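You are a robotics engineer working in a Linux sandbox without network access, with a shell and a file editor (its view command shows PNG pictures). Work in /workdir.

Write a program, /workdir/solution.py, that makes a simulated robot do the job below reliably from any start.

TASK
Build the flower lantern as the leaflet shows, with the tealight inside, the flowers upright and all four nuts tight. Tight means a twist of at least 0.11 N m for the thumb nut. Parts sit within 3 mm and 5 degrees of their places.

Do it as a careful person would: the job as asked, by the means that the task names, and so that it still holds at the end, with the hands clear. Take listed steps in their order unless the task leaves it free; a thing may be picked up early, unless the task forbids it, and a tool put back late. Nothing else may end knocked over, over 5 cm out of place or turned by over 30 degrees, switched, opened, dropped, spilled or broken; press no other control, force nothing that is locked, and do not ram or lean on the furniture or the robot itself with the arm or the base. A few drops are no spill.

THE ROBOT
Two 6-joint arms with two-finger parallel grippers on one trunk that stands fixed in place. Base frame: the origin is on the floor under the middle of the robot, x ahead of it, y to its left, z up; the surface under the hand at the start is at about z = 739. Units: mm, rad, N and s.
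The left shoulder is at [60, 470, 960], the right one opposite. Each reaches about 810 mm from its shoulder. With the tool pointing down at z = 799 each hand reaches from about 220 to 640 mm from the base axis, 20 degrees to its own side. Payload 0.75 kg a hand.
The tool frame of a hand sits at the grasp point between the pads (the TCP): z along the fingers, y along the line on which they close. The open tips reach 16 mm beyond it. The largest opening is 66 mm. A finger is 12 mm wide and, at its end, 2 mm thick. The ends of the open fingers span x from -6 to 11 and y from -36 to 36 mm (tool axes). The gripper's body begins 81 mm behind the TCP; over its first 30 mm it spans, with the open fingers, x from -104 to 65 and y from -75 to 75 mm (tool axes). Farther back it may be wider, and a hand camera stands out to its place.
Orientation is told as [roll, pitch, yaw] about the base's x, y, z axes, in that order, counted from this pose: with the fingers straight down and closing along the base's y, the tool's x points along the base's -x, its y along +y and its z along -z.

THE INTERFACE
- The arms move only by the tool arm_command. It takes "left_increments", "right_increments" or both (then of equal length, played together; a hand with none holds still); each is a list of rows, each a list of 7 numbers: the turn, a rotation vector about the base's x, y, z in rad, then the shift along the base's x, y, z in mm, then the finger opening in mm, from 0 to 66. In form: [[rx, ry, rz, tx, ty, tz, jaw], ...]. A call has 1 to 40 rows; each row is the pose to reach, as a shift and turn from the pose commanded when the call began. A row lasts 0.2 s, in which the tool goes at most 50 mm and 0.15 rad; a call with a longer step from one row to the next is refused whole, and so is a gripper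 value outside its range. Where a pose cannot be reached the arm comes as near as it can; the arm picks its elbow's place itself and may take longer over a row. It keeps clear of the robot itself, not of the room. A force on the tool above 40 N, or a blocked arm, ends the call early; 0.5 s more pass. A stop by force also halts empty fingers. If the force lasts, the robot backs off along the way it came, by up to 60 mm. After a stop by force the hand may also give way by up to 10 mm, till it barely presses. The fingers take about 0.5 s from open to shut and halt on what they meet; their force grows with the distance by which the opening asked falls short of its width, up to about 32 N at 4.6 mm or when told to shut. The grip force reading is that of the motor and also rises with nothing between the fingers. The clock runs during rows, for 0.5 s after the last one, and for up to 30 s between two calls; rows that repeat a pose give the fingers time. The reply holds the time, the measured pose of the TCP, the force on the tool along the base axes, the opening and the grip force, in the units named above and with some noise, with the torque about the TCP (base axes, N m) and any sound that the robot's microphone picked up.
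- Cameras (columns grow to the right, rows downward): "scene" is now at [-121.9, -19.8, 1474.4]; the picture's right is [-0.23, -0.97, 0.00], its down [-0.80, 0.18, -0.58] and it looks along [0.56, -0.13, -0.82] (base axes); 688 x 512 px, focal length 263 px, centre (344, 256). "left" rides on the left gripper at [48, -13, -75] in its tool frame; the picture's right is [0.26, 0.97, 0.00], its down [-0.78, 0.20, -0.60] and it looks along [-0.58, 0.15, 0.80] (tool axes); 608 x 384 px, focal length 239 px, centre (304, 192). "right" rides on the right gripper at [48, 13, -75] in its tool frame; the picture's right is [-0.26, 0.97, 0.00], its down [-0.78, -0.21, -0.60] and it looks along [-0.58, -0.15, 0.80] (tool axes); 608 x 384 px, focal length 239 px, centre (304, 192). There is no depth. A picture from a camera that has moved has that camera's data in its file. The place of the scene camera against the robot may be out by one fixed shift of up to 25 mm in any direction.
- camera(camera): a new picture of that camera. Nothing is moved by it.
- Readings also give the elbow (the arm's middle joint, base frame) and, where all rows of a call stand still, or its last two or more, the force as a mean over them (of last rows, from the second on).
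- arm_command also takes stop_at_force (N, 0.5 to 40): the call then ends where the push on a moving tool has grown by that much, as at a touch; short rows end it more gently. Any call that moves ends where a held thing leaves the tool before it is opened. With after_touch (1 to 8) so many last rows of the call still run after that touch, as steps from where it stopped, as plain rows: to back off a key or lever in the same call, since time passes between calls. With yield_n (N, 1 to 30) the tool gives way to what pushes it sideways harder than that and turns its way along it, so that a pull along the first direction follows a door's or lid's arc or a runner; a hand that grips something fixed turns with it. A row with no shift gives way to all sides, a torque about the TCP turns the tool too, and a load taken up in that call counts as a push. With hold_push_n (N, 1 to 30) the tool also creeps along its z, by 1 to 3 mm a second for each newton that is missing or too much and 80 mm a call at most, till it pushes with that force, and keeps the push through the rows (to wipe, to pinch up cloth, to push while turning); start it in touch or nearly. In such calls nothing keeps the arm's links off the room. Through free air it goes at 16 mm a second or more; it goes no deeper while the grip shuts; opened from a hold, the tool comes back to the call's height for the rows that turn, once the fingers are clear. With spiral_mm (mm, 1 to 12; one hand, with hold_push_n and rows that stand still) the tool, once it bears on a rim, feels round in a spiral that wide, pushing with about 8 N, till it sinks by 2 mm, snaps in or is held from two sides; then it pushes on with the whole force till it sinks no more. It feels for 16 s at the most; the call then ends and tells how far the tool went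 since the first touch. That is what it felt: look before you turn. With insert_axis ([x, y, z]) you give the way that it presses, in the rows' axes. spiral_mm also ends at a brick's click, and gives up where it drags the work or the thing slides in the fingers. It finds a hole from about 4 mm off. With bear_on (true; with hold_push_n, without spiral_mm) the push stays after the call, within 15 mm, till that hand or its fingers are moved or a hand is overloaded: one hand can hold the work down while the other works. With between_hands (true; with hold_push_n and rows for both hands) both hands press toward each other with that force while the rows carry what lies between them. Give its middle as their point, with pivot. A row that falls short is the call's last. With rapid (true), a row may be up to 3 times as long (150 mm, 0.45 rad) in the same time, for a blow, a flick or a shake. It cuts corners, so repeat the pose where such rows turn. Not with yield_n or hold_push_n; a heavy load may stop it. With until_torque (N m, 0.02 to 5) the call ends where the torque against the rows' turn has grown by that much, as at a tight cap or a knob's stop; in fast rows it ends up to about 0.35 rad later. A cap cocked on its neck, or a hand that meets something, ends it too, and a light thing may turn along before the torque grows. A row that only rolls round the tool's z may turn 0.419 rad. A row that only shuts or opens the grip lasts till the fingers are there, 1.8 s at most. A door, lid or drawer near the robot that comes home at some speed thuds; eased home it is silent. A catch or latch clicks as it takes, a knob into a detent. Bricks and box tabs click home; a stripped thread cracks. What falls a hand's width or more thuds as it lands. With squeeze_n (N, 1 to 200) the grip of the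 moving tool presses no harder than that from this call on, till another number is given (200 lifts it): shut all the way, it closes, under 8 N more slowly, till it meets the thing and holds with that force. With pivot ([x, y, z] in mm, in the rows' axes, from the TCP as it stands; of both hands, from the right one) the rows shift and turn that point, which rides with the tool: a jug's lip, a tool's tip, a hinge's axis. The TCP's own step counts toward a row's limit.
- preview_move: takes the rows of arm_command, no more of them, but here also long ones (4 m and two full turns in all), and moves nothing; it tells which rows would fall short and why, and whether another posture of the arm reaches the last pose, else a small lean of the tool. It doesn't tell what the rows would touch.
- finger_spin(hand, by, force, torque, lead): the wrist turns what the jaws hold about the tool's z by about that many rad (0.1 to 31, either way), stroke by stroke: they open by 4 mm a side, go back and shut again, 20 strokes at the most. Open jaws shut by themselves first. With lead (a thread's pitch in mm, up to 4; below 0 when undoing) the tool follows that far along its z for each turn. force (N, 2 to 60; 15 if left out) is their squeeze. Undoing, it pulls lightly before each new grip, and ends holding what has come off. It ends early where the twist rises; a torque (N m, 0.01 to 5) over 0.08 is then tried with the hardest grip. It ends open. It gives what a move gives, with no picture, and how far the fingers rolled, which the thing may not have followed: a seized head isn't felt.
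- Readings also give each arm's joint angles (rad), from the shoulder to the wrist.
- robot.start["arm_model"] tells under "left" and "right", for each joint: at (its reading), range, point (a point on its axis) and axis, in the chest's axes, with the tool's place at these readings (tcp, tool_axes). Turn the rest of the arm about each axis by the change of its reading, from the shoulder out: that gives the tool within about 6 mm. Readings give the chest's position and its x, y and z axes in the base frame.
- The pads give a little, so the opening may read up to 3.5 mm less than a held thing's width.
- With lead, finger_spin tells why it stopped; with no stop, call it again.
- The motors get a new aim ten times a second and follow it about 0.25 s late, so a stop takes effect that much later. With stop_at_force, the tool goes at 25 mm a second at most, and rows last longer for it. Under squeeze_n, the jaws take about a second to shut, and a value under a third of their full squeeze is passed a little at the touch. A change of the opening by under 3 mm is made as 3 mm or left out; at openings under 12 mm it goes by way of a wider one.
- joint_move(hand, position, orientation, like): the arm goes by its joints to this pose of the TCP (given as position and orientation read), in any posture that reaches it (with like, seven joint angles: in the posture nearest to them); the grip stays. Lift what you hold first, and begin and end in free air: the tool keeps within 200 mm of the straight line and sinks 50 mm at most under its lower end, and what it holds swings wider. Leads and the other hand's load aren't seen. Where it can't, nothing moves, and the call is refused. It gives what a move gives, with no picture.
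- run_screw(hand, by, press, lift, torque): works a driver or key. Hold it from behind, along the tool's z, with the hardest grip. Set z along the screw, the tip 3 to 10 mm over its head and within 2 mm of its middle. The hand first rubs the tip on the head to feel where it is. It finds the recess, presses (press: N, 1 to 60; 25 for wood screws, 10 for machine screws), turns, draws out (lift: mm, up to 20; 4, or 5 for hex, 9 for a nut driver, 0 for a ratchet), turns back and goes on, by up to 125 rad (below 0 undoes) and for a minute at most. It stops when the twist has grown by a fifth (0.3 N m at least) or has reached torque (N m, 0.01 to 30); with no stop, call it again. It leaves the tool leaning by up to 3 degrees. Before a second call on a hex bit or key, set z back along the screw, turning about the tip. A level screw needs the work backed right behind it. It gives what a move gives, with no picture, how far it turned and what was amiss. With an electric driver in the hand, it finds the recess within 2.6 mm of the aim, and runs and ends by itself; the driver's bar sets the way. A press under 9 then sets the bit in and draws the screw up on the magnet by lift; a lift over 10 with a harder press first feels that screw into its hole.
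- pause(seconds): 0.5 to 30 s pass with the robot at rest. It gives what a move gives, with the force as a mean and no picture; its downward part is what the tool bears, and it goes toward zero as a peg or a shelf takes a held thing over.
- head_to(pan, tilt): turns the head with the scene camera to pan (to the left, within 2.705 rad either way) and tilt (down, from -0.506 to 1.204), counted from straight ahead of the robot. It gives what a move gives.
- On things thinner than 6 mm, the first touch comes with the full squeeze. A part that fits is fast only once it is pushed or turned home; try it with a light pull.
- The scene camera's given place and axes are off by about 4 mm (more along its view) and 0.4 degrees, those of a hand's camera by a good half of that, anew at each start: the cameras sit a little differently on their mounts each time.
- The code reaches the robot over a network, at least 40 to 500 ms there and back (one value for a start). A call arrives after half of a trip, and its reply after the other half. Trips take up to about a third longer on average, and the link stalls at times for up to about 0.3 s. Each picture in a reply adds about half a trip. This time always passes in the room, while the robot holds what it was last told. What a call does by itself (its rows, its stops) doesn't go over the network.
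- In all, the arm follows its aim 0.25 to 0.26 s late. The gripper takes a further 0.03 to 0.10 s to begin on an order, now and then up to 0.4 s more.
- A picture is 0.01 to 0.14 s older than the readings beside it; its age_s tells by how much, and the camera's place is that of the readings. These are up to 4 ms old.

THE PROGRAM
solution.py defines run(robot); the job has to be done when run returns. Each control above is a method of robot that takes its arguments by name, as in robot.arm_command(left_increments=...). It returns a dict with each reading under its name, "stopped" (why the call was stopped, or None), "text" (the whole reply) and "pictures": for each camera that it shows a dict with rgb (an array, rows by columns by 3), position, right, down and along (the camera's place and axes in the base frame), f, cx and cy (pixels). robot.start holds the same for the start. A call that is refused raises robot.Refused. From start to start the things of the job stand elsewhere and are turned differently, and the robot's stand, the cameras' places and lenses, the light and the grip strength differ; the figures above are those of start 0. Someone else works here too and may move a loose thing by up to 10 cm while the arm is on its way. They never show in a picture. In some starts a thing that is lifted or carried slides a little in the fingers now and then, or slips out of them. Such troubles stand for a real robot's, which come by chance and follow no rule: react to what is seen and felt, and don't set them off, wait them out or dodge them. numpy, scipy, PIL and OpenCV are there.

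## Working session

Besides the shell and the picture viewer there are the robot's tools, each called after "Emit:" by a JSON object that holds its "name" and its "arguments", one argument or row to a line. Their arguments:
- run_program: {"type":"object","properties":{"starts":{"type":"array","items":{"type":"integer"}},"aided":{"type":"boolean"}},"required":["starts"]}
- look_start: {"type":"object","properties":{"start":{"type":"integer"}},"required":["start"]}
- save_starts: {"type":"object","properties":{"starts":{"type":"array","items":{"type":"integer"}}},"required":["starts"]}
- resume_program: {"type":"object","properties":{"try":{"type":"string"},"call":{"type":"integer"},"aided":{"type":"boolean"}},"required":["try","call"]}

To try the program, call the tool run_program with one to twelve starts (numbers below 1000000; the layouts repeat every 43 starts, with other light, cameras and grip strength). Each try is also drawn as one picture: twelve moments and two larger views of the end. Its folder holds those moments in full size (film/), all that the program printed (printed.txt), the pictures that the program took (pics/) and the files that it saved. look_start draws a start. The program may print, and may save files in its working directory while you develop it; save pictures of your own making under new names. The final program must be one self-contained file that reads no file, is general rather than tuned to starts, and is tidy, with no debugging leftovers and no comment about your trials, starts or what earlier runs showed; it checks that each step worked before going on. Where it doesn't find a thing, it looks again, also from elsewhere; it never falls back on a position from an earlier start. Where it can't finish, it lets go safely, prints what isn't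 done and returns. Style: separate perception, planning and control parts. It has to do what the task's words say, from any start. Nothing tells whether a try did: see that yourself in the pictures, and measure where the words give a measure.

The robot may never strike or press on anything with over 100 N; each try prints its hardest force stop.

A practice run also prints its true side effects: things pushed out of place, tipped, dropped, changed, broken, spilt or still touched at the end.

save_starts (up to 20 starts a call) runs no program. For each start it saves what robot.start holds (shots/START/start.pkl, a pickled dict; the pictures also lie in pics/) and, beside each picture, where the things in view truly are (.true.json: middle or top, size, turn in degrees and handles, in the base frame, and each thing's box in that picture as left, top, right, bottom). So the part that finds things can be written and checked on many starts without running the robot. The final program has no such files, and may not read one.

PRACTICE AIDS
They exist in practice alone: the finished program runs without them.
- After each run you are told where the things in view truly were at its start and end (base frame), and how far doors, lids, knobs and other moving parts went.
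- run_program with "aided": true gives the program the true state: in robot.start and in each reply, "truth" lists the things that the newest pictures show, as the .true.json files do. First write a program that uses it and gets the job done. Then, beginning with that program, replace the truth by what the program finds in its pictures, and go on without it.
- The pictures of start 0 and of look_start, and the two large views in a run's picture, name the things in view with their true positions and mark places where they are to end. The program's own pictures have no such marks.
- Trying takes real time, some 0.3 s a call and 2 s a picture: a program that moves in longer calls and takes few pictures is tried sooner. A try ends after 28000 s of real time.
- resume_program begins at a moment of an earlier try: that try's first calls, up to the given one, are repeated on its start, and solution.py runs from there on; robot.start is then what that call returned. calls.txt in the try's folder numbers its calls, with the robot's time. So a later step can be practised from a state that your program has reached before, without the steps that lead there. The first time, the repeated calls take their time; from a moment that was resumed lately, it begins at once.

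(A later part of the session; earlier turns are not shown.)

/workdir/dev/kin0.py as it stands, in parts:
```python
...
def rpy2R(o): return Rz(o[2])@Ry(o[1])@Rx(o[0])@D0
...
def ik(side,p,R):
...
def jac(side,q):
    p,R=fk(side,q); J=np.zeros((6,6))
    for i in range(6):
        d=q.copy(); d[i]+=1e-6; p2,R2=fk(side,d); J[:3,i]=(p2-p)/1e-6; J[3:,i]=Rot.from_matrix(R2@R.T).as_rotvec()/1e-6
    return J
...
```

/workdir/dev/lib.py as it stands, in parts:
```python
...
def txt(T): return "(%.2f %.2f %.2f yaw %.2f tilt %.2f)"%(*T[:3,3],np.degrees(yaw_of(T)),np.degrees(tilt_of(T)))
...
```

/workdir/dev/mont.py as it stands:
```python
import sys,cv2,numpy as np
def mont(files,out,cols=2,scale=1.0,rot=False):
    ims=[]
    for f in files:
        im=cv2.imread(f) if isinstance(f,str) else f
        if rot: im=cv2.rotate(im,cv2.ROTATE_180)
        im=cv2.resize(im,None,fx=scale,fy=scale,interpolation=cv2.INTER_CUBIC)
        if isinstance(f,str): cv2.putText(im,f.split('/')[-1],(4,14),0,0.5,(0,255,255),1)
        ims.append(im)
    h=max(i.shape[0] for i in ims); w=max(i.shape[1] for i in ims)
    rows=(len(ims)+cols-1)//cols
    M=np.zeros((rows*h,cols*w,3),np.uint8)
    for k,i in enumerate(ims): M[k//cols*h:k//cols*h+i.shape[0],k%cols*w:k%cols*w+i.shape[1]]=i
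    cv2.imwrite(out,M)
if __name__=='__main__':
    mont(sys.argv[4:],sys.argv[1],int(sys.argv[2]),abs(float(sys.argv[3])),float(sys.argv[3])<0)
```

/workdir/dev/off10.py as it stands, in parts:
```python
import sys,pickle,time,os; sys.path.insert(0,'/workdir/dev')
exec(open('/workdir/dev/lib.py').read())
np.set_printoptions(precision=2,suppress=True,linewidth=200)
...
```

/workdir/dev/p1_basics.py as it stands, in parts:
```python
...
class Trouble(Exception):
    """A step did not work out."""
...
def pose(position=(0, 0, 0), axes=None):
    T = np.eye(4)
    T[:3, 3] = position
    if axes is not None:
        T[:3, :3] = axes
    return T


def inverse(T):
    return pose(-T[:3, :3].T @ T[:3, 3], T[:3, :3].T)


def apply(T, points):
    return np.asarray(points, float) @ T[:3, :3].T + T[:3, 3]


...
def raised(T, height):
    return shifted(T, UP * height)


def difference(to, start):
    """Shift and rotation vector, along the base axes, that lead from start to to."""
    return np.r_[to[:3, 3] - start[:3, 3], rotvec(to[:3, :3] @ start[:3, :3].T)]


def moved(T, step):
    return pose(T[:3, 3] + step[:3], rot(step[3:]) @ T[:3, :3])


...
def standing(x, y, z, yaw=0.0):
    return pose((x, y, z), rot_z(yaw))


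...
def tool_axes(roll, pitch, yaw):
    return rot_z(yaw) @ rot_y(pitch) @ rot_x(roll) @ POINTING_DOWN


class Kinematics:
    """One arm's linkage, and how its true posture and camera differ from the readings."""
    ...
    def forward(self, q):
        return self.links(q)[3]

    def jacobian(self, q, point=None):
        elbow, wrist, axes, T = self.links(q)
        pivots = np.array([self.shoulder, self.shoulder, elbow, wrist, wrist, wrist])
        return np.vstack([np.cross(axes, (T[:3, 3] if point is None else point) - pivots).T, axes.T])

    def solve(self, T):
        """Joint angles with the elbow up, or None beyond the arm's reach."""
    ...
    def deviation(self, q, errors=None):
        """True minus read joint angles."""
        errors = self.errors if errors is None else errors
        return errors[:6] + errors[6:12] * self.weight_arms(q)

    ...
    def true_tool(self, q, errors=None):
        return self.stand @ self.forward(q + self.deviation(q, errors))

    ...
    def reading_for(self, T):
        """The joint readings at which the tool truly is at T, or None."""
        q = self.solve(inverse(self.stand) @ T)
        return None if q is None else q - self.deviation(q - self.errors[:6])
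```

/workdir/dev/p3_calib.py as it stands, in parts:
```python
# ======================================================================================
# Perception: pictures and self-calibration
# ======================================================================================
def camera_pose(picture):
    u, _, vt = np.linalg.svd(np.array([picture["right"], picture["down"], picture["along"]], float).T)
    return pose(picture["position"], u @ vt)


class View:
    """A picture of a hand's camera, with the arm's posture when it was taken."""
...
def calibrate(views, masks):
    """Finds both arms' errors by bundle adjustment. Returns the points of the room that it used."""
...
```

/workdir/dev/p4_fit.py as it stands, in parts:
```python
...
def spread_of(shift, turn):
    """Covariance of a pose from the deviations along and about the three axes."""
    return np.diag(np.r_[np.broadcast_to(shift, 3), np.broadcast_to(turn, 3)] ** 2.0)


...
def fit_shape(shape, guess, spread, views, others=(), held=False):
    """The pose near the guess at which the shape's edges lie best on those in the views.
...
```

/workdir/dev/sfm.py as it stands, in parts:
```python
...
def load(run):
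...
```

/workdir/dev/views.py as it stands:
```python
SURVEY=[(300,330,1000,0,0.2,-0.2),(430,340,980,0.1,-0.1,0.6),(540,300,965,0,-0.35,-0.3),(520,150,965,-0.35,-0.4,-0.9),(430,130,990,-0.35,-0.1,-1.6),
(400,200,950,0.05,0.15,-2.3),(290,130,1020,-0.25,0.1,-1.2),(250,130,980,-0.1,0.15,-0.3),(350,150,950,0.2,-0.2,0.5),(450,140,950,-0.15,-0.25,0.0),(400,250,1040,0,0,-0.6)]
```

```bash
cd /workdir; export OMP_NUM_THREADS=1 OPENBLAS_NUM_THREADS=1; cat > /tmp/x.py <<'E'
import sys; sys.path.insert(0,'/workdir/dev')
from kin0 import *
np.set_printoptions(precision=1,suppress=True,linewidth=200)
L=pickle.load(open('runs/011_start3/log.pkl','rb'))
u=np.array([280,-410,0.]); u/=np.linalg.norm(u); t=np.cross([0,0,1],u); P=np.array([340,60,950.])
last=None
for kind,cmd,r,tag in L:
    if tag is None: continue
    p=np.array(r['left_position']); R=rpy2R(r['left_orientation']); q=ik('left',p,R); qc=ik('left',*cmd['left'])
    if tag[:2]!=last: print(tag[:2]); last=tag[:2]; q0=q; qc0=qc
    J=jac('left',q); tau=J.T@np.r_[np.array(r['left_ft_force'])/1000,r['left_torque']]
    if tag[0]=='tan': print('%.1f>%.1f'%(tag[2],(p-P)@t),end=' ')
    else: print('%4.1f'%tag[2],np.array([(p-P)@u,p[2]-P[2]]),'cmd',(qc-qc0)[[1,2,4]]*1000,'q',(q-q0)[[1,2,4]]*1000,'off',(qc-q)[[1,2,4]]*1000,'tau',tau[[1,2,4]]*10)
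E
python3 /tmp/x.py
```

```text
('tan', 0)
0.0>0.6 0.3>0.5 0.6>0.4 0.9>0.5 1.2>0.5 1.5>0.4 1.8>0.8 2.1>0.9 2.4>0.9 2.7>1.1 3.0>1.7 3.3>2.0 3.6>2.0 3.9>2.6 4.2>2.8 4.5>2.8 4.8>2.9 4.5>3.0 4.2>3.1 3.9>3.1 3.6>3.1 3.3>3.1 3.0>3.1 2.7>3.1 2.4>3.0 2.1>3.0 1.8>3.0 1.5>2.9 1.2>2.8 0.9>2.0 0.6>1.9 0.3>1.9 0.0>1.8 -0.3>1.7 -0.6>0.8 -0.9>0.8 ('rad', 0)
 0.0 [-1.8 -0.2] cmd [0. 0. 0.] q [0. 0. 0.] off [ 2.7 -4.6 -3.2] tau [ -6.6 -10.9  -4.9]
 0.6 [-1.9 -0.3] cmd [ 2.1 -3.5  1.3] q [-0.2  0.7 -0.5] off [ 5.  -8.8 -1.4] tau [-4.2 -2.4  0.9]
 1.2 [-2.  -0.4] cmd [ 4.3 -6.9  2.7] q [-0.7  1.9 -1.1] off [  7.7 -13.4   0.6] tau [-6.4 -3.3  1.4]
 1.8 [-2.  -0.5] cmd [  6.4 -10.4   4. ] q [ 1.  -0.7  1.7] off [  8.1 -14.3  -0.9] tau [-2.2 -0.6  1.4]
 2.4 [-1.9 -0.5] cmd [  8.6 -13.9   5.3] q [-0.1  1.2 -1.1] off [ 11.3 -19.7   3.2] tau [ 6.5 15.9  9.7]
 3.0 [-1.5 -0.4] cmd [ 10.7 -17.4   6.7] q [ 1.1 -1.1  0. ] off [ 12.3 -20.9   3.5] tau [ 3.4 18.8 13.5]
 3.6 [-0.8 -0.3] cmd [ 12.9 -20.9   8. ] q [ 2.2 -3.1 -1.1] off [ 13.3 -22.4   6. ] tau [ 5.8 19.5 12.6]
 4.2 [0.3 0.1] cmd [ 15.  -24.4   9.4] q [ 4.6 -8.2 -0.4] off [ 13.1 -20.8   6.6] tau [ 5.4 21.4 13.7]
 4.8 [0.7 0.3] cmd [ 17.2 -28.   10.8] q [ 4.9 -9.3 -0.6] off [ 15.  -23.3   8.2] tau [ 6.8 19.5 11.8]
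 5.4 [ 1.8 -0.4] cmd [ 19.4 -31.5  12.1] q [  9.5 -14.4  -0.1] off [ 12.5 -21.7   9.1] tau [ 7.7 20.9 12.1]
 6.0 [ 2.7 -0.3] cmd [ 21.6 -35.1  13.5] q [ 12.8 -20.1   2.3] off [ 11.4 -19.6   8.1] tau [ 3.1 18.9 12.6]
 6.6 [ 2.9 -0.2] cmd [ 23.7 -38.6  14.9] q [ 13.3 -21.3   2.9] off [ 13.1 -22.    8.8] tau [ 4.7 18.1 11.4]
 7.2 [ 4.1 -0.3] cmd [ 25.9 -42.2  16.3] q [ 18.4 -29.2   6.9] off [ 10.2 -17.6   6.3] tau [11.3 23.4 12.6]
 7.8 [ 4.3 -0.2] cmd [ 28.1 -45.8  17.7] q [ 18.4 -29.6   6.1] off [ 12.4 -20.9   8.4] tau [ 9.4 25.1 14.9]
 8.4 [ 5.  -0.4] cmd [ 30.3 -49.4  19.1] q [ 21.6 -34.2   8.6] off [ 11.3 -19.8   7.3] tau [10.7 23.1 12.6]
 9.0 [ 5.2 -0.2] cmd [ 32.5 -53.   20.5] q [ 20.9 -33.6   6.7] off [ 14.3 -24.1  10.7] tau [ 4.2 17.5 11.2]
 9.6 [ 6.  -0.2] cmd [ 34.7 -56.6  21.9] q [ 23.6 -38.    8.4] off [ 13.8 -23.3  10.4] tau [ 4.8 20.5 13.4]
 9.0 [ 6.2 -0.1] cmd [ 32.5 -53.   20.5] q [ 24.3 -39.5   9.2] off [ 10.8 -18.1   8.2] tau [ 5.9 18.  10.6]
 8.4 [6.3 0. ] cmd [ 30.3 -49.4  19.1] q [ 24.6 -40.2   9.7] off [  8.4 -13.8   6.3] tau [ 3.8 11.2  6.9]
 7.8 [ 6.3 -0.1] cmd [ 28.1 -45.8  17.7] q [ 24.6 -40.    9.4] off [  6.1 -10.4   5.2] tau [-8.5 -9.7 -3.7]
 7.2 [ 6.1 -0.4] cmd [ 25.9 -42.2  16.3] q [ 25.6 -40.6  11. ] off [ 3.  -6.2  2.1] tau [-6.7 -9.  -3.8]
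 6.6 [ 5. -2.] cmd [ 23.7 -38.6  14.9] q [ 25.6 -35.6   9.9] off [ 0.8 -7.7  1.8] tau [ -7.4 -12.8  -5.8]
 6.0 [ 4.7 -2.5] cmd [ 21.6 -35.1  13.5] q [ 25.7 -34.    9.3] off [-1.4 -5.7  1. ] tau [-11.  -15.7  -6.9]
 5.4 [ 4.5 -2.5] cmd [ 19.4 -31.5  12.1] q [ 24.9 -32.7   8.8] off [-2.8 -3.5  0.1] tau [ -6.1 -10.4  -5. ]
 4.8 [ 3.1 -4.7] cmd [ 17.2 -28.   10.8] q [ 24.7 -25.2   6.5] off [-4.8 -7.4  1.1] tau [ -6.4 -14.9  -7.8]
 4.2 [ 2.4 -6.1] cmd [ 15.  -24.4   9.4] q [ 26.1 -23.    6.9] off [-8.4 -6.1 -0.7] tau [ -6.6 -17.3  -9.9]
 3.6 [ 2.  -6.6] cmd [ 12.9 -20.9   8. ] q [ 25.1 -19.6   4.5] off [-9.5 -5.9  0.3] tau [ -1.2 -11.2  -7.4]
 3.0 [ 1.1 -8.3] cmd [ 10.7 -17.4   6.7] q [ 24.4 -12.9   0.5] off [-11.   -9.1   3.1] tau [ -7.  -17.8 -10. ]
 2.4 [ 1.  -8.4] cmd [  8.6 -13.9   5.3] q [ 24.  -11.9  -0.2] off [-12.8  -6.7   2.3] tau [ -1.2 -14.7 -10.6]
 1.8 [ 0.3 -9.5] cmd [  6.4 -10.4   4. ] q [24.5 -9.1 -0.4] off [-15.4  -5.9   1.2] tau [ -5.5 -19.1 -11.8]
 1.2 [ -0.8 -10.4] cmd [ 4.3 -6.9  2.7] q [24.3 -6.   0.8] off [-17.4  -5.5  -1.3] tau [ -6.9 -21.8 -13.2]
 0.6 [ -1.  -10.5] cmd [ 2.1 -3.5  1.3] q [23.6 -4.5 -0. ] off [-18.8  -3.6  -1.8] tau [ -5.1 -19.9 -12.6]
 0.0 [ -1.7 -11.8] cmd [0. 0. 0.] q [23.4  0.2 -2.5] off [-20.7  -4.9  -0.6] tau [ -1.1 -15.8 -10.8]
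-0.6 [ -2.5 -12.8] cmd [-2.1  3.4 -1.3] q [22.   5.8 -5.8] off [-21.5  -7.    1.3] tau [ -3.7 -22.1 -14.7]
-1.2 [ -3.1 -13.7] cmd [-4.3  6.9 -2.6] q [22.2  8.6 -6.7] off [-23.8  -6.3   0.9] tau [ -2.5 -19.7 -13.3]
-1.8 [ -3.2 -13.6] cmd [-6.4 10.3 -3.9] q [21.8  8.9 -6.6] off [-25.5  -3.2  -0.5] tau [ -4.3 -21.4 -13.9]
('tan', 1)
0.0>-0.4 0.3>-0.3 0.6>-0.3 0.9>-0.1 1.2>0.2 1.5>1.0 1.8>1.2 2.1>1.4 2.4>1.8 2.7>2.3 3.0>2.3 3.3>2.8 3.6>2.9 3.9>3.1 4.2>3.2 4.5>3.0 4.8>3.1 4.5>3.0 4.2>3.5 3.9>3.3 3.6>3.1 3.3>3.0 3.0>3.2 2.7>2.8 2.4>2.0 2.1>2.5 1.8>2.2 1.5>2.3 1.2>1.6 0.9>1.9 0.6>1.6 0.3>1.7 0.0>1.5 -0.3>1.0 -0.6>0.4 -0.9>0.1 ('rad', 1)
 0.0 [-2.2 -4.2] cmd [0. 0. 0.] q [0. 0. 0.] off [-3.4 -8.  -0.8] tau [ 0.5  0.2 -0.1]
 0.6 [-2.2 -4.1] cmd [ 2.1 -3.5  1.3] q [ 0.2 -0.7  0.6] off [ -1.5 -10.7  -0. ] tau [2.2 9.2 5.8]
 1.2 [-1.9 -3.8] cmd [ 4.3 -6.9  2.7] q [-0.4 -0.6 -0.9] off [  1.3 -14.3   2.8] tau [ 5.7 10.5  5.3]
 1.8 [-1.5 -1.5] cmd [  6.4 -10.4   4. ] q [-0.7 -7.9  6.6] off [  3.7 -10.4  -3.4] tau [ 8.1 19.9 11. ]
 2.4 [-1.  -1.4] cmd [  8.6 -13.9   5.3] q [-0.4 -8.7  5. ] off [  5.5 -13.2  -0.5] tau [0.3 7.6 6.9]
 3.0 [-0.7 -0.7] cmd [ 10.7 -17.4   6.7] q [-1.2 -9.6  4.6] off [  8.5 -15.8   1.3] tau [ 6.8 21.7 13.2]
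 3.6 [ 0.3 -0.9] cmd [ 12.9 -20.9   8. ] q [  0.2 -11.    1.5] off [  9.2 -17.9   5.8] tau [ 4.8 14.4  8.8]
 4.2 [0.3 0. ] cmd [ 15.  -24.4   9.4] q [ -0.4 -13.1   4.2] off [ 12.  -19.3   4.4] tau [ 8.6 21.  12.8]
 4.8 [1.5 0.3] cmd [ 17.2 -28.   10.8] q [  5.4 -23.7  11.3] off [  8.4 -12.3  -1.3] tau [ 1.4 18.4 13.2]
 5.4 [1.7 0.4] cmd [ 19.4 -31.5  12.1] q [  5.9 -24.8  11.7] off [ 10.  -14.7  -0.3] tau [ 4.9 17.2 11.8]
 6.0 [ 2.4 -0.6] cmd [ 21.6 -35.1  13.5] q [  9.1 -26.6  10.4] off [  9.  -16.4   2.4] tau [ 3.3 17.8 12.5]
 6.6 [3.5 0.1] cmd [ 23.7 -38.6  14.9] q [ 12.6 -34.7  14.7] off [  7.7 -12.   -0.6] tau [ 5.3 20.7 13.2]
 7.2 [4.2 0.1] cmd [ 25.9 -42.2  16.3] q [ 13.8 -36.5  13.6] off [  8.7 -13.6   1.9] tau [ 7.6 13.8  6.7]
 7.8 [ 4.5 -0.1] cmd [ 28.1 -45.8  17.7] q [ 16.2 -39.8  16.3] off [  8.5 -14.    0.6] tau [ 2.2 12.8 10.1]
 8.4 [ 4.7 -0.1] cmd [ 30.3 -49.4  19.1] q [ 16.9 -41.   16.8] off [ 10.  -16.4   1.5] tau [ 3.6 20.1 14.8]
 9.0 [5.4 0. ] cmd [ 32.5 -53.   20.5] q [ 19.5 -45.6  18.9] off [  9.6 -15.4   0.8] tau [-1.1  8.4  8. ]
 9.6 [ 5.7 -0.1] cmd [ 34.7 -56.6  21.9] q [ 20.4 -46.7  19. ] off [ 10.9 -17.9   2.1] tau [ 5.  18.8 13.1]
 9.0 [ 5.7 -0.1] cmd [ 32.5 -53.   20.5] q [ 21.2 -48.1  20.4] off [  7.9 -12.9  -0.7] tau [2.6 8.1 6.2]
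 8.4 [ 5.4 -1.7] cmd [ 30.3 -49.4  19.1] q [ 21.3 -42.7  15.1] off [  5.6 -14.6   3.2] tau [ 4.7 11.8  6.5]
 7.8 [ 6.  -2.8] cmd [ 28.1 -45.8  17.7] q [ 23.3 -42.3  11.8] off [  1.4 -11.4   5.1] tau [ -5.7 -12.7  -6.7]
 7.2 [ 5.5 -2.9] cmd [ 25.9 -42.2  16.3] q [ 22.4 -40.5  11.8] off [ 0.1 -9.7  3.7] tau [-5.3 -5.4 -2.4]
 6.6 [ 5.4 -3. ] cmd [ 23.7 -38.6  14.9] q [ 22.  -39.6  11.4] off [-1.7 -7.   2.7] tau [ -3.3 -11.4  -6.5]
 6.0 [ 4.  -5.4] cmd [ 21.6 -35.1  13.5] q [ 23.1 -33.6  10.5] off [-5.  -9.4  2.3] tau [ 2.4 -0.9 -2.5]
 5.4 [ 3.8 -5.4] cmd [ 19.4 -31.5  12.1] q [ 22.3 -32.3  10. ] off [-6.3 -7.2  1.4] tau [ 2.9  0.4 -1.7]
 4.8 [ 3.6 -5.4] cmd [ 17.2 -28.   10.8] q [ 23.1 -33.8  12.6] off [-9.3 -2.2 -2.6] tau [-2.6 -7.5 -5.4]
 4.2 [ 2.4 -7.8] cmd [ 15.  -24.4   9.4] q [ 22.4 -24.7   7.2] off [-10.8  -7.8   1.5] tau [ -1.3 -13.7  -9.6]
 3.6 [ 2.2 -7.9] cmd [ 12.9 -20.9   8. ] q [ 21.9 -23.4   6.3] off [-12.4  -5.5   0.9] tau [ -0.3 -10.1  -7.7]
 3.0 [ 1.7 -9.6] cmd [ 10.7 -17.4   6.7] q [ 22.9 -19.3   3.3] off [-15.6  -6.    2.6] tau [ -4.8 -19.9 -12.6]
 2.4 [  0.8 -10.9] cmd [  8.6 -13.9   5.3] q [ 21.2 -12.2  -1.1] off [-16.   -9.7   5.7] tau [ 3.  -8.8 -9.5]
 1.8 [  0.1 -11.1] cmd [  6.4 -10.4   4. ] q [ 20.3 -10.2  -0. ] off [-17.3  -8.2   3.3] tau [ 2.7 -8.8 -8.2]
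 1.2 [ -0.2 -11.2] cmd [ 4.3 -6.9  2.7] q [ 20.8 -10.7   1.7] off [-19.9  -4.2   0.1] tau [ 5.9 -6.8 -8.6]
 0.6 [ -0.3 -11.1] cmd [ 2.1 -3.5  1.3] q [ 20.6 -10.8   2.4] off [-21.9  -0.6  -1.8] tau [ -3.1 -16.1 -12. ]
 0.0 [ -1.8 -13.5] cmd [0. 0. 0.] q [19.1 -0.3 -3.9] off [-22.6  -7.6   3.1] tau [ -3.6 -19.  -12.7]
-0.6 [ -3.  -14.2] cmd [-2.1  3.4 -1.3] q [17.9  3.9 -2.9] off [-23.5  -8.4   0.8] tau [ -5.  -25.5 -17.1]
-1.2 [ -3.1 -14.1] cmd [-4.3  6.9 -2.6] q [17.4  4.4 -2.9] off [-25.1  -5.4  -0.5] tau [ 5.6 -1.8 -4.5]
-1.8 [ -3.2 -13.9] cmd [-6.4 10.3 -3.9] q [17.1  4.3 -2.5] off [-26.9  -1.9  -2.2] tau [ -6.5 -23.1 -14.7]
```

```bash
cd /workdir; cat > dev/p7_arm.py <<'E'


# ======================================================================================
# Control: one arm
# ======================================================================================

def between(a, b, spacing=15.0):
    """Poses on the straight way from a to b, b included."""
    step = difference(b, a)
    count = int(max(np.linalg.norm(step[:3]) / spacing, np.linalg.norm(step[3:]) / 0.1)) + 1
    return [moved(a, step * k / count) for k in range(1, count + 1)]


class Arm:
    """Moves a tool to true poses, making up for the friction in the arm's joints."""

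    # How far a joint's command must turn back before the joint follows.
    SLACK = np.array([0.0045, 0.030, 0.013, 0.007, 0.007, 0.007])

    def __init__(self, robot, side):
        self.robot, self.side = robot, side
        mount = inverse(self.read_pose(robot.start)) @ camera_pose(robot.start["pictures"][side])
        self.kinematics = Kinematics((60, 470 * SIDES[side], 960), mount)
        self.lead = np.zeros(6)  # where each command stands within that slack
        self.jaw = FULL_OPENING
        self.balance = np.ones(3)
        self.read(robot.start)

    def read_pose(self, reply):
        return pose(reply[self.side + "_position"], tool_axes(*reply[self.side + "_orientation"]))

    def read(self, reply):
        self.reply = reply
        self.joints = self.kinematics.solve(self.read_pose(reply))
        self.opening = reply[self.side + "_grip_width"]
        self.force = np.array(reply.get(self.side + "_mean force", reply[self.side + "_ft_force"]))

    @property
    def tool(self):
        return self.kinematics.true_tool(self.joints)

    def look(self):
        view = View(self.robot.camera(camera=self.side)["pictures"][self.side], self.side, self.kinematics, self.opening)
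        view.balance = self.balance
        return view

    def postures(self, poses):
        postures = [self.kinematics.reading_for(T) for T in poses]
        if any(q is None for q in postures):
            raise Trouble(f"a pose is out of the {self.side} arm's reach")
        return postures

    def commands(self, postures, speed):
        """Commanded joint angles, row by row, that lead the joints through the postures."""
        stations, lead = [self.joints + self.lead], self.lead
        for before, q in zip([self.joints, *postures], postures):
            lead = np.where(abs(q - before) > 4e-4, np.sign(q - before) * self.SLACK / 2, lead)
            stations.append(q + lead)
        fine = np.vstack([stations[0], *(np.linspace(a, b, 2 + int(abs(b - a).max() / 0.05))[1:]
                                         for a, b in zip(stations, stations[1:]))])
        tools = [self.kinematics.forward(q) for q in fine]
        steps = np.array([difference(b, a) for a, b in zip(tools, tools[1:])])
        cost = np.maximum(np.linalg.norm(steps[:, :3], axis=1) / (0.2 * speed), np.linalg.norm(steps[:, 3:], axis=1) / 0.135)
        reached = np.r_[0, np.cumsum(cost + 1e-9)]
        marks = np.linspace(0, reached[-1], int(reached[-1]) + 2)
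        if len(marks) > 2:
            marks = np.insert(marks, -1, 0.25 * marks[-2] + 0.75 * marks[-1])
        return np.array([np.interp(marks, reached, column) for column in fine.T]).T

    def rows(self, commands):
        origin = self.kinematics.forward(commands[0])
        steps = [difference(self.kinematics.forward(q), origin) for q in commands[1:]]
        return [[*map(float, step[3:]), *map(float, step[:3]), float(self.jaw)] for step in steps]

    def follow(self, commands, reply):
        """Takes in the reply to the commands."""
        before = self.joints
        self.read(reply)
        went = self.joints - before
        slack = np.clip(commands[-1] - self.joints, -self.SLACK / 2, self.SLACK / 2)
        last = commands[-1] - commands[max(len(commands) - 3, 0)]
        self.lead = np.where((abs(went) > 0.004) & (went * last > 0), np.sign(went) * self.SLACK / 2, slack)

    def send(self, commands, **options):
        for first in range(0, len(commands) - 1, 38):
            chunk = commands[first:first + 39]
            self.follow(chunk, self.robot.arm_command(**{self.side + "_increments": self.rows(chunk)}, **options))
            if self.reply["stopped"]:
                break
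        return self.reply["stopped"]

    def pass_through(self, postures, speed=200, **options):
        stopped = self.send(self.commands(postures, speed), **options)
        if stopped and not options:
            raise Trouble(f"the {self.side} arm was stopped: {stopped}")
        return stopped

    def line(self, T, speed=100, **options):
        return self.pass_through(self.postures(between(self.tool, T)), speed, **options)

    def stay(self, rows=1, **options):
        return self.send(np.tile(self.joints + self.lead, (rows + 1, 1)), **options)

    def set_jaw(self, opening, **options):
        self.jaw = float(np.clip(opening, 0, FULL_OPENING))
        self.stay(**options)

    def miss(self, T, point):
        """By what shift of the point (given in the tool's frame) and what turn the tool misses T."""
        return difference(T @ pose(point), self.tool @ pose(point))

    def settle(self, T, point=(0, 0, 0), across=0.5, along=1.5, angle=0.012, tries=8):
        """Nudges the joints until the point lies within across (level) and along (in height) of its place."""
        allowed = np.array([across, across, along, angle, angle, angle])
        for _ in range(tries):
            miss = self.miss(T, point)
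            if (np.hypot(*miss[:2]) < across) and (abs(miss) < allowed).all():
                return True
            self.nudge(miss, point, allowed)
        return False

    def nudge(self, miss, point, allowed):
        """One small step, preferring joints that need not turn back."""
        q = self.joints + self.kinematics.deviation(self.joints)
        slopes = self.kinematics.jacobian(q, apply(self.kinematics.forward(q), point)) / allowed[:, None]
        best = None
        for used in itertools.product((True, False), repeat=6):
            used, step = np.array(used), np.zeros(6)
            part = slopes[:, used]
            step[used] = np.linalg.solve(part.T @ part + np.eye(used.sum()) / 0.1 ** 2, part.T @ (miss / allowed))
            take_up = abs(np.sign(step) * self.SLACK / 2 - self.lead)
            scatter = (0.1 * self.SLACK.clip(max=0.012) + 0.12 * take_up) * used * np.linalg.norm(slopes, axis=0)
            cost = ((slopes @ step - miss / allowed) ** 2).sum() + (scatter ** 2).sum()
            if used.any() and (best is None or cost < best[0]):
                best = cost, step
        step = best[1]
        start = self.joints + self.lead
        lead = np.where(step != 0, np.sign(step) * self.SLACK / 2, self.lead)
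        goal = self.joints + step + lead
        self.send(np.linspace(start, goal, 2 + int(abs(goal - start).max() / 0.04)))
E
cat > dev/rig.py <<'E'
# dev helper for experiments: calibrated arms (cached per start), logging
exec(open('/workdir/dev/lib.py').read())
import re
from views import SURVEY
START=int(re.search(r'start(\d+)',os.getcwd()).group(1)) if 'start' in os.getcwd() else None
class Spy:
    def __init__(s,r): s.r=r; s.start=r.start; s.Refused=r.Refused; s.truth={}; s.note(r.start); s.t=0; s.n=0; s.log=[]
    def note(s,rep):
        T=rep.get('truth')
        if T: s.last_truth=T if isinstance(T,list) else sum(T.values(),[])
        s.t=rep.get('t',0)
    def __getattr__(s,n):
        f=getattr(s.r,n)
        def g(**k):
            rep=f(**k); s.note(rep); s.n+=1
            if n!='camera': s.log.append((n,k,{a:b for a,b in rep.items() if a not in('pictures','truth')}))
            return rep
        return g
def truths(robot,name):
    return list({tuple(t['centre']):t for t in robot.last_truth if name in t['name']}.values())
def brief(robot,name): return [(t['centre'],t['yaw'],t['tilt']) for t in truths(robot,name)]
def setup(robot):
    A={k:Arm(robot,k) for k in SIDES}; fn='/workdir/dev/cal/%d.pkl'%START
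    if not os.path.exists(fn):
        V=[]
        for x,y,z,r,p,w in SURVEY:
            for k,s in SIDES.items():
                A[k].pass_through(A[k].postures([pose((x,y*s,z),tool_axes(r*s,p,w*s))])); V.append(A[k].look())
        calibrate(V,[v.free for v in V])
        b=truths(robot,'board') or [t for t in (robot.start['truth'] if isinstance(robot.start['truth'],list) else sum(robot.start['truth'].values(),[])) if 'board' in t['name']]
        b=b[0]['centre']
        f=fit_shape(BOARD,standing(b[0],b[1],739),spread_of([6,6,3],[0.01,0.01,0.01]),V); print('board',txt(f.pose),f.support)
        S=standing(b[0],b[1],750.4)@inverse(f.pose@pose((0,0,11)))
        os.makedirs('/workdir/dev/cal',exist_ok=True); pickle.dump({k:(A[k].kinematics.errors,S) for k in A},open(fn,'wb'))
    E=pickle.load(open(fn,'rb'))
    for k in A: A[k].kinematics.errors,A[k].kinematics.stand=E[k]
    return A
SHOTS=[]
def shot(im,text=''):
    im=im.copy(); cv2.putText(im,text,(4,16),0,0.55,(0,255,255),2); SHOTS.append(im)
def finish(cols=4):
    if SHOTS: mont(SHOTS,'/tmp/run.png',cols)
E
cat > solution.py <<'E'
exec(open('/workdir/dev/rig.py').read())
def run(robot):
    robot=Spy(robot)
    try: body(robot)
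    finally: finish(); pickle.dump(robot.log,open('log.pkl','wb'))
def body(robot):
    A=setup(robot); L,R=A['left'],A['right']
    R.pass_through(R.postures([pose((330,-330,1000),tool_axes(0,0,0))]))
    rng=np.random.default_rng(1)
    for i in range(10):
        T=pose((340+rng.uniform(-40,40),60+rng.uniform(-40,40),950),tool_axes(0,rng.uniform(-.3,0),rng.uniform(-1.5,0)))
        L.pass_through(L.postures([raised(T,30)])); print(i,'fly',L.miss(raised(T,30),(0,0,80))*[1,1,1,1e3,1e3,1e3])
        L.line(raised(T,10)); print('  line',L.miss(raised(T,10),(0,0,80))*[1,1,1,1e3,1e3,1e3])
        for h,ac in ((6,0.8),(3,0.35)):
            for k in range(10):
                ok=L.settle(raised(T,h),(0,0,80),across=ac,along=1.2,tries=1)
                if ok: break
                print('    ',h,L.miss(raised(T,h),(0,0,80))*[1,1,1,1e3,1e3,1e3])
        L.line(raised(T,-2),speed=10); print('  down',L.miss(raised(T,-2),(0,0,80))*[1,1,1,1e3,1e3,1e3])
        L.line(raised(T,40))
E
```

```text
(no output)
```

Emit:
{"name": "run_program", "arguments": {
  "starts": [3],
  "aided": true
}}

```text
start 3: the program ran to its end; ended at 248 s after 190 calls; force stops 0; side effects: none; picture: runs/012_start3/film.png
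truly, at the start (base frame, mm): lantern base middle [307.0, -18.0, 809.0], turned -99.0 degrees; battery tealight middle [523.0, 37.0, 769.0], turned 12.0 degrees; lantern roof middle [302.0, 166.0, 771.0], turned -19.0 degrees; grooved post middle [475.0, 255.0, 796.0], turned -90.0 degrees; flower pane middle [445.0, -140.0, 793.0], turned 0.0 degrees; grooved post middle [475.0, 183.0, 796.0], turned -90.0 degrees; flower pane middle [445.0, -196.0, 793.0], turned 0.0 degrees; grooved post middle [400.0, 255.0, 796.0], turned -90.0 degrees; flower pane middle [445.0, -252.0, 793.0], turned 0.0 degrees; grooved post middle [400.0, 183.0, 796.0], turned -90.0 degrees; flower pane middle [445.0, -308.0, 793.0], turned 0.0 degrees; thumb nut middle [337.0, -199.0, 756.0], turned -39.0 degrees; thumb nut middle [433.0, -44.0, 756.0], turned 175.0 degrees; thumb nut middle [536.0, -246.0, 752.0], turned -30.0 degrees; lantern making board middle [375.0, -20.0, 752.0], turned -90.0 degrees; grey silicone mat middle [478.0, -3.0, 741.0], turned 180.0 degrees
truly, at the end (base frame, mm): lantern base middle [307.0, -18.0, 809.0], turned -99.0 degrees; battery tealight middle [523.0, 37.0, 769.0], turned 12.0 degrees; lantern roof middle [302.0, 166.0, 771.0], turned -19.0 degrees; grooved post middle [475.0, 255.0, 796.0], turned -90.0 degrees; flower pane middle [445.0, -140.0, 793.0], turned 0.0 degrees; grooved post middle [475.0, 183.0, 796.0], turned -90.0 degrees; flower pane middle [445.0, -196.0, 793.0], turned 0.0 degrees; grooved post middle [400.0, 255.0, 796.0], turned -90.0 degrees; flower pane middle [445.0, -252.0, 793.0], turned 0.0 degrees; grooved post middle [400.0, 183.0, 796.0], turned -90.0 degrees; flower pane middle [445.0, -308.0, 793.0],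 turned 0.0 degrees; thumb nut middle [337.0, -199.0, 756.0], turned -39.0 degrees; thumb nut middle [433.0, -44.0, 756.0], turned 175.0 degrees; thumb nut middle [504.0, -323.0, 757.0], turned 21.0 degrees; thumb nut middle [536.0, -246.0, 752.0], turned -30.0 degrees; lantern making board middle [375.0, -20.0, 752.0], turned -90.0 degrees
 -39.48  -5.54]
  line [-0.3  -0.57 -0.42 -4.01  1.3   0.58]
     6 [ 0.02 -0.41 -0.51 -1.36  5.73 -0.3 ]
     3 [ 0.13  0.36 -0.16  1.86  7.32 -6.14]
     3 [-0.75 -0.05 -0.14  0.68 13.07  2.23]
     3 [ 0.21 -0.67  0.21 -1.38  8.9  -2.57]
     3 [ 0.02 -0.19  0.04 -0.75 12.54 -2.82]
     3 [-0.34  0.41 -0.27  1.15 14.37  4.17]
     3 [-0.09  0.18 -0.36  1.54 12.62 -4.59]
     3 [ 0.36 -0.4  -0.35 -0.96 12.34  1.12]
     3 [-0.28  0.62  0.11  4.35 14.01 -6.16]
     3 [ 0.86 -0.79  0.35 -0.85 12.35  0.4 ]
     3 [ 0.68 -0.69  0.03 -0.6  12.65 -4.67]
  down [ 2.08  1.33 -3.97  8.95  2.73  2.73]
7 fly [ 1.02 -0.49 -3.1   0.64 -9.07  0.27]
  line [ 0.93 -0.05 -1.59  0.2   4.06 -0.14]
     6 [-0.36 -0.66  0.22 -7.09  4.07  3.22]
     3 [-0.46 -0.73  0.18 -7.2   5.94  1.69]
     3 [ 0.36 -0.59  1.01 -7.83  3.69  4.07]
     3 [ 0.42 -0.04  1.18 -7.21  4.15 -4.86]
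     3 [ 0.36  0.08  1.26 -6.03  6.18  2.04]
     3 [ 0.2  -0.26  1.46 -7.69  5.99 -3.06]
     3 [ 0.31 -0.48  1.78 -8.11  5.63  3.99]
     3 [ -0.18  -0.9    1.95  -9.27   5.81 -10.07]
     3 [ 0.57  0.02  1.98 -5.36  4.4  -2.48]
     3 [-0.6  -0.66  1.97 -4.76  0.98  7.9 ]
     3 [-0.25  0.83  1.82  2.22 -4.16 -4.7 ]
  down [-0.16 -1.23  0.8  -1.55 -2.51  1.67]
8 fly [ -2.81  -2.35  -1.12 -28.33  13.79   0.34]
  line [ 0.96  0.45  2.16 -1.95 -1.44 -0.58]
     6 [ 0.64 -0.03 -0.4   0.99 -2.03 -1.76]
     3 [-0.12 -0.22 -1.21  3.21 -0.58 -0.8 ]
     3 [ 0.45 -0.96 -0.27  2.88 -2.64 -0.62]
     3 [-0.82  0.21 -0.22  6.3   1.52  5.04]
     3 [ 0.35 -1.37  2.02  7.33 -0.51 -0.15]
     3 [ 1.21 -2.11  1.45  4.96 -3.05 -1.69]
     3 [ 1.72  0.55 -1.71 11.95 -6.53  5.21]
     3 [-1.81 -1.42 -2.44  6.31  6.88 -0.03]
     3 [-1.44  0.1  -2.44  7.34 11.12 -1.77]
     3 [ 0.8  -0.76 -1.78  3.97  2.56 -2.47]
     3 [ 1.03  0.25 -0.29 -0.34  1.14  0.99]
  down [ 2.21  0.42  0.78  3.51 -0.89  4.02]
9 fly [  2.62   0.41  -0.45  -3.44 -37.7   -0.51]
  line [-0.34 -1.54 -0.05 -4.96  0.19 -0.78]
     6 [0.37 0.62 0.24 4.38 9.15 2.  ]
     3 [ 0.86 -0.26  0.13  4.46  8.93  2.82]
     3 [ 0.81 -0.35  0.12  4.64  9.07 -0.15]
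     3 [-1.26 -0.07 -0.21  6.12 16.49 -7.2 ]
     3 [-0.46 -1.11  0.01  1.82 16.7  -1.57]
     3 [ 1.64 -1.47 -0.01  0.47 11.55  0.14]
     3 [ 0.14  1.2  -0.83 15.3  10.35  1.56]
     3 [ 0.56 -0.39 -0.73  9.71  5.6   1.75]
     3 [-0.75  1.69 -1.2  20.59  7.09 -0.48]
     3 [-0.35 -0.59 -0.9  14.04  3.26 -2.43]
     3 [-0.36 -1.25 -0.99 12.04  2.98 -2.6 ]
  down [ 0.38 -1.8  -3.45  2.41  1.71 -2.96]
```

```bash
cd /workdir; export OMP_NUM_THREADS=1 OPENBLAS_NUM_THREADS=1; cat > /tmp/x.py <<'E'
exec(open('/workdir/dev/lib.py').read())
np.set_printoptions(precision=1,suppress=True,linewidth=200,formatter={'float':lambda x:'%6.1f'%x})
L=pickle.load(open('runs/012_start3/log.pkl','rb'))
K=Kinematics((60,470,960),np.eye(4))
st=pickle.load(open('shots/3/start.pkl','rb'))
C=pose(st['left_position'],tool_axes(*st['left_orientation'])); qp=cp=None; n=0; out=[]
for name,k,r in L:
    if 'left_increments' not in k: continue
    row=k['left_increments'][-1]; C=moved(C,np.r_[row[3:6],row[:3]]); c=K.solve(C); q=K.solve(pose(r['left_position'],tool_axes(*r['left_orientation'])))
    if qp is not None: out.append((len(k['left_increments']),(c-cp)*1e3,(q-qp)*1e3,(c-q)*1e3))
    qp,cp=q,c
for o in out[-62:]: print(o[0],*o[1:])
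E
python3 /tmp/x.py
```

```text
9 [   7.3   34.5  -12.4  -14.5   -3.2    2.1] [   6.5   -1.0   -5.3  -12.7   -5.5    9.5] [   2.6   16.1  -27.5   -0.5   16.5   -1.3]
4 [  -7.0    0.7 -118.1    8.3  141.6   11.3] [  -4.6   -1.6 -110.3    6.3  138.0    9.7] [   0.2   18.5  -35.2    1.5   20.1    0.3]
9 [ 137.3 -134.0  211.7 -176.2 -152.8 1197.2] [ 143.8  -86.8  177.3 -194.4 -123.0 1207.5] [  -6.3  -28.7   -0.7   19.7   -9.6   -9.9]
1 [ -17.5  -10.8   77.5   39.1  -92.1  -16.7] [ -13.6   -8.8   71.9   34.6  -86.9   -8.9] [ -10.3  -30.7    4.9   24.2  -14.8  -17.7]
1 [  -1.3   -0.2   15.7    0.3  -19.0   -2.4] [  -1.8   -2.4   17.7    2.1  -20.2   -2.7] [  -9.8  -28.5    2.8   22.4  -13.6  -17.4]
1 [  -1.1   -0.2   12.5    0.2  -15.8   -1.9] [  -1.2    0.7   10.7    0.1  -15.1   -6.8] [  -9.7  -29.4    4.6   22.5  -14.3  -12.6]
1 [   0.2   -0.1    0.3    2.9   -0.3   12.2] [  -0.4   -1.5    2.8    4.3   -3.8    7.3] [  -9.2  -28.0    2.1   21.2  -10.8   -7.7]
1 [  -2.3    0.1   -0.3    0.3    5.2  -12.0] [  -0.0    0.3    0.2   -1.3    3.6   -4.7] [ -11.5  -28.2    1.7   22.8   -9.2  -15.0]
1 [  -0.5    0.1    0.1    0.1   -7.4   -0.2] [  -1.8   -1.0    1.4    2.9   -3.2   -2.6] [ -10.3  -27.2    0.3   20.1  -13.5  -12.6]
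1 [   0.1   -0.1    0.1   -0.2   -0.1    5.8] [   0.2   -0.1   -0.5   -0.9   -1.8    7.5] [ -10.5  -27.1    0.9   20.7  -11.8  -14.4]
1 [  -0.1    0.1   -0.3    0.3    6.7  -12.9] [   0.1   -0.7    0.7   -0.4    0.6   -8.7] [ -10.7  -26.3   -0.0   21.4   -5.7  -18.6]
1 [   0.1   -0.1    0.2   -0.3    0.6   10.3] [  -0.3   -0.5    0.5    0.6    2.2    5.3] [ -10.3  -26.0   -0.3   20.5   -7.3  -13.6]
1 [  -0.1    0.2   -0.1    0.4   -7.3  -10.0] [   0.3   -0.5    3.1   -1.2   -7.9   -6.6] [ -10.7  -25.3   -3.6   22.1   -6.7  -16.9]
1 [   0.1   -0.2    0.2   -0.4    9.3   12.0] [  -0.6   -1.3    2.1    1.3    4.4    5.6] [ -10.0  -24.3   -5.5   20.4   -1.8  -10.5]
1 [  -0.1    0.2   -0.1    0.4  -11.0   -9.4] [  -0.3   -0.0   -1.0    0.9    0.5   -5.6] [  -9.8  -24.1   -4.6   19.9  -13.3  -14.3]
9 [   9.6   36.1   -8.9  -17.2    6.5   21.4] [   3.7    2.3    0.1  -16.2   -3.3   14.6] [  -3.9    9.7  -13.7   18.9   -3.5   -7.6]
4 [   2.5  -38.4 -115.5   11.0  132.7   -8.4] [   4.1   -1.0 -116.1    7.7  125.4   -5.9] [  -5.5  -27.7  -13.2   22.2    3.9  -10.1]
3 [ -77.3 -195.6  330.0  -40.0 -131.0  187.3] [ -69.6 -193.3  305.5  -38.7 -106.7  186.8] [ -13.2  -30.0   11.3   20.9  -20.4   -9.6]
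3 [  -3.6   46.1   56.4   14.9  -77.0  -10.2] [  -7.5   11.7   57.3   11.2  -76.7   -6.5] [  -9.3    4.4   10.4   24.5  -20.8  -13.3]
1 [   0.0   12.4    0.2    2.4   -5.9   -0.9] [   0.9   11.2    2.9    3.8   -7.9    3.6] [ -10.2    5.6    7.7   23.2  -18.7  -17.8]
1 [  -1.5    6.1   -0.0    0.1   -3.1   -5.4] [  -0.9    1.9    7.6    1.9  -10.6   -2.5] [ -10.9    9.8    0.1   21.4  -11.2  -20.6]
1 [  -1.8    0.1   -0.1    0.1   -1.2   -4.6] [  -0.6    1.3    0.8   -1.9   -0.2    2.4] [ -12.1    8.5   -0.7   23.3  -12.2  -27.6]
1 [  -0.0    0.1   -0.1    0.1   -2.4   -4.9] [  -1.7    0.4    0.1    1.5   -1.8  -11.1] [ -10.4    8.1   -0.9   21.9  -12.8  -21.4]
1 [   0.0   -0.1    0.2    4.0   -1.4   10.5] [  -0.1   -1.0    2.0    0.0   -2.8    7.0] [ -10.3    9.0   -2.6   25.9  -11.4  -17.9]
1 [  -0.0    0.1   -0.2    1.3    0.3  -10.7] [  -0.2    0.6   -0.4    1.7    1.0   -5.9] [ -10.1    8.5   -2.4   25.5  -12.2  -22.7]
1 [   0.0   -0.1    0.2   -0.1   -2.1    8.9] [   0.7    0.3    0.6   -1.2    0.0    8.2] [ -10.9    8.2   -2.8   26.6  -14.3  -22.1]
1 [  -0.1    0.1   -0.2    0.2   -1.8  -12.2] [  -0.3    0.1    0.3    3.0   -0.3  -15.4] [ -10.6    8.2   -3.4   23.9  -15.9  -18.9]
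1 [   0.1   -0.2    0.3   -7.0   -2.8   16.9] [   0.2   -0.6    1.5   -4.9   -2.8    9.5] [ -10.8    8.7   -4.6   21.8  -15.9  -11.5]
1 [  11.9   -0.2    0.1  -13.9   -0.4   15.7] [   6.2    2.1   -3.2   -5.8    3.4   18.3] [  -5.1    6.4   -1.3   13.7  -19.7  -14.1]
1 [  -0.1    0.1   -0.2   -3.2   -0.5  -13.9] [   1.6    0.3   -0.2   -7.5   -3.3   -8.8] [  -6.8    6.2   -1.3   18.0  -16.9  -19.2]
5 [  -4.8    0.1   20.6   11.3  -14.1    8.9] [   1.0    0.5   12.7    2.5  -10.7    7.2] [ -12.6    5.7    6.6   26.8  -20.3  -17.5]
4 [  -3.5  -59.3 -111.6    4.1  135.8  -16.9] [  -7.1  -27.9  -96.9   10.3  125.3  -21.4] [  -9.0  -25.8   -8.0   20.7   -9.8  -13.0]
10 [ -14.3  205.7 -242.9  150.7  153.7 -1238.3] [ -18.2  168.7 -234.5  166.3  137.2 -1244.4] [  -5.1   11.2  -16.5    5.0    6.6   -6.9]
1 [  13.0  -33.2   87.8  -33.4  -95.1    9.5] [   6.4    0.8   75.6  -26.3  -90.1    0.1] [   1.5  -22.8   -4.3   -2.1    1.7    2.5]
1 [   2.3   -0.1    6.6   -0.0   -8.6    2.0] [   2.4   -1.7    7.5   -2.1   -8.0    0.9] [   1.4  -21.2   -5.2    0.0    1.1    3.5]
1 [   1.4   -0.2   12.1   -0.0  -15.8    2.1] [   1.7   -0.0    7.7   -0.0  -10.5    1.7] [   1.1  -21.4   -0.9   -0.0   -4.1    3.9]
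1 [   0.0   -0.0    0.0   -0.0   -0.0    1.2] [   0.8   -1.2    4.9   -1.6   -2.3    1.1] [   0.3  -20.2   -5.8    1.6   -1.8    4.0]
1 [   0.0    0.0    0.0   -0.0   -6.1    1.0] [   0.2    0.5   -0.2    1.2   -6.0    5.1] [   0.1  -20.8   -5.5    0.3   -1.9   -0.2]
1 [  -0.1   -0.0   -0.1   -4.4    9.4  -10.8] [   1.0   -4.3   14.3   -1.8   -9.3   -4.7] [  -1.0  -16.4  -19.9   -2.3   16.8   -6.3]
1 [   0.0    0.2   -7.2   -2.0    4.0    9.2] [  -0.3   -0.9   -0.8   -0.8    5.2   -1.2] [  -0.7  -15.4  -26.3   -3.6   15.6    4.1]
1 [   0.0    0.2   -7.1   -0.8    0.0    3.1] [   0.2   -0.1  -10.9   -7.9    6.5    9.4] [  -0.9  -15.1  -22.5    3.5    9.1   -2.2]
1 [  -0.0    0.1   -0.0   13.6   -2.2  -12.2] [  -0.1   -1.4    1.0   15.4   -1.9   -8.9] [  -0.8  -13.6  -23.6    1.7    8.9   -5.6]
1 [  -6.9   25.4    1.1    0.0   -2.1   -4.4] [  -4.3    0.7   -0.6    3.7   -2.7   -7.2] [  -3.4   11.0  -21.8   -1.9    9.5   -2.7]
1 [  -2.3    4.9    0.1   -0.0    7.8   -0.0] [   0.1    0.8   -0.1   -5.5    6.8    1.2] [  -5.8   15.1  -21.6    3.6   10.5   -4.0]
1 [   0.0    7.0   -5.6    0.7    0.0    9.5] [  -2.2    7.4   -6.8    1.1    3.7    1.3] [  -3.5   14.7  -20.4    3.2    6.8    4.2]
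6 [   5.1    5.3   22.4   -7.6  -17.8    0.6] [   0.2    0.7   19.5   -3.6  -22.5    2.0] [   1.3   19.3  -17.5   -0.8   11.5    2.8]
5 [   2.2  -45.9 -131.8   -0.2  143.6   11.9] [   2.8   -9.4 -121.5   -2.2  140.0   11.1] [   0.7  -17.1  -27.8    1.2   15.1    3.6]
11 [ -41.8  -83.8  172.1 -167.8 -153.1 1272.9] [ -29.9  -69.7  135.0 -184.0 -120.5 1283.5] [ -11.1  -31.2    9.2   17.3  -17.5   -7.1]
3 [ -13.2   -3.9   77.0   39.3  -96.6  -20.5] [ -12.2   -3.7   75.2   33.9  -91.7  -12.4] [ -12.2  -31.4   11.1   22.7  -22.4  -15.1]
1 [  -2.7   -0.1   15.0    0.4  -22.6   -1.7] [  -5.3   -2.5   20.4    2.5  -30.6   -1.4] [  -9.5  -29.0    5.7   20.6  -14.4  -15.5]
1 [  -0.1   -0.1    9.4    4.9  -10.4   -4.1] [   0.4   -0.7   11.0   -0.7  -10.2    2.0] [ -10.0  -28.4    4.1   26.2  -14.6  -21.5]
1 [  -0.1    0.1   -0.1    2.4   -2.3   -5.0] [  -0.1   -0.5    0.8    0.5   -0.7   -3.2] [  -9.9  -27.8    3.2   28.0  -16.2  -23.3]
1 [  -0.0    0.0    0.0    1.9   -2.5   -2.0] [  -0.5   -0.8    0.6    7.2   -5.5   -9.3] [  -9.4  -26.9    2.6   22.8  -13.2  -16.0]
1 [  -2.7   -0.2    0.1   -0.5    9.2    9.9] [  -1.3   -0.8    1.2    2.0    3.3    3.6] [ -10.9  -26.3    1.5   20.2   -7.3   -9.8]
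1 [  -0.1    0.1   -0.0   -8.7   -8.4   -0.4] [  -1.2   -1.2    1.3   -4.0    3.8    1.4] [  -9.7  -25.1    0.1   15.5  -19.5  -11.6]
1 [  10.0   -0.0    0.2  -10.6   -7.4   11.3] [   5.4   -0.8    0.7  -11.2  -11.3   10.7] [  -5.1  -24.3   -0.4   16.0  -15.6  -11.0]
1 [   1.6   -0.1   -0.1   -0.2   10.9    0.2] [   1.8    1.2   -2.5   -1.3    8.7    1.8] [  -5.3  -25.6    2.1   17.1  -13.5  -12.6]
1 [   0.5    0.2   -0.1    0.5   -9.1   -7.4] [   2.6   -1.0    1.8   -5.4  -10.6    2.6] [  -7.4  -24.5    0.2   22.9  -12.0  -22.6]
1 [   0.0   -0.1   -0.1    1.4   14.0    0.4] [   1.6   -0.3    0.3    0.6    7.6   -1.0] [  -9.0  -24.2   -0.1   23.8   -5.5  -21.3]
1 [  -2.0   -0.0    0.0   -0.0    0.0    0.0] [   0.3   -0.3   -0.1    1.0    2.3   -0.3] [ -11.2  -23.9    0.0   22.9   -7.8  -21.0]
9 [  -4.2   39.7  -17.0    5.3    4.5   -4.1] [  -3.3    7.0   -3.3    5.2    4.9   -5.5] [ -12.1    8.8  -13.7   23.0   -8.2  -19.5]
4 [  -1.4  -46.7 -106.3    1.8  125.8   -4.2] [  -0.5   -7.4 -111.6    3.1  124.3   -9.0] [ -13.0  -30.4   -8.4   21.6   -6.8  -14.8]
```

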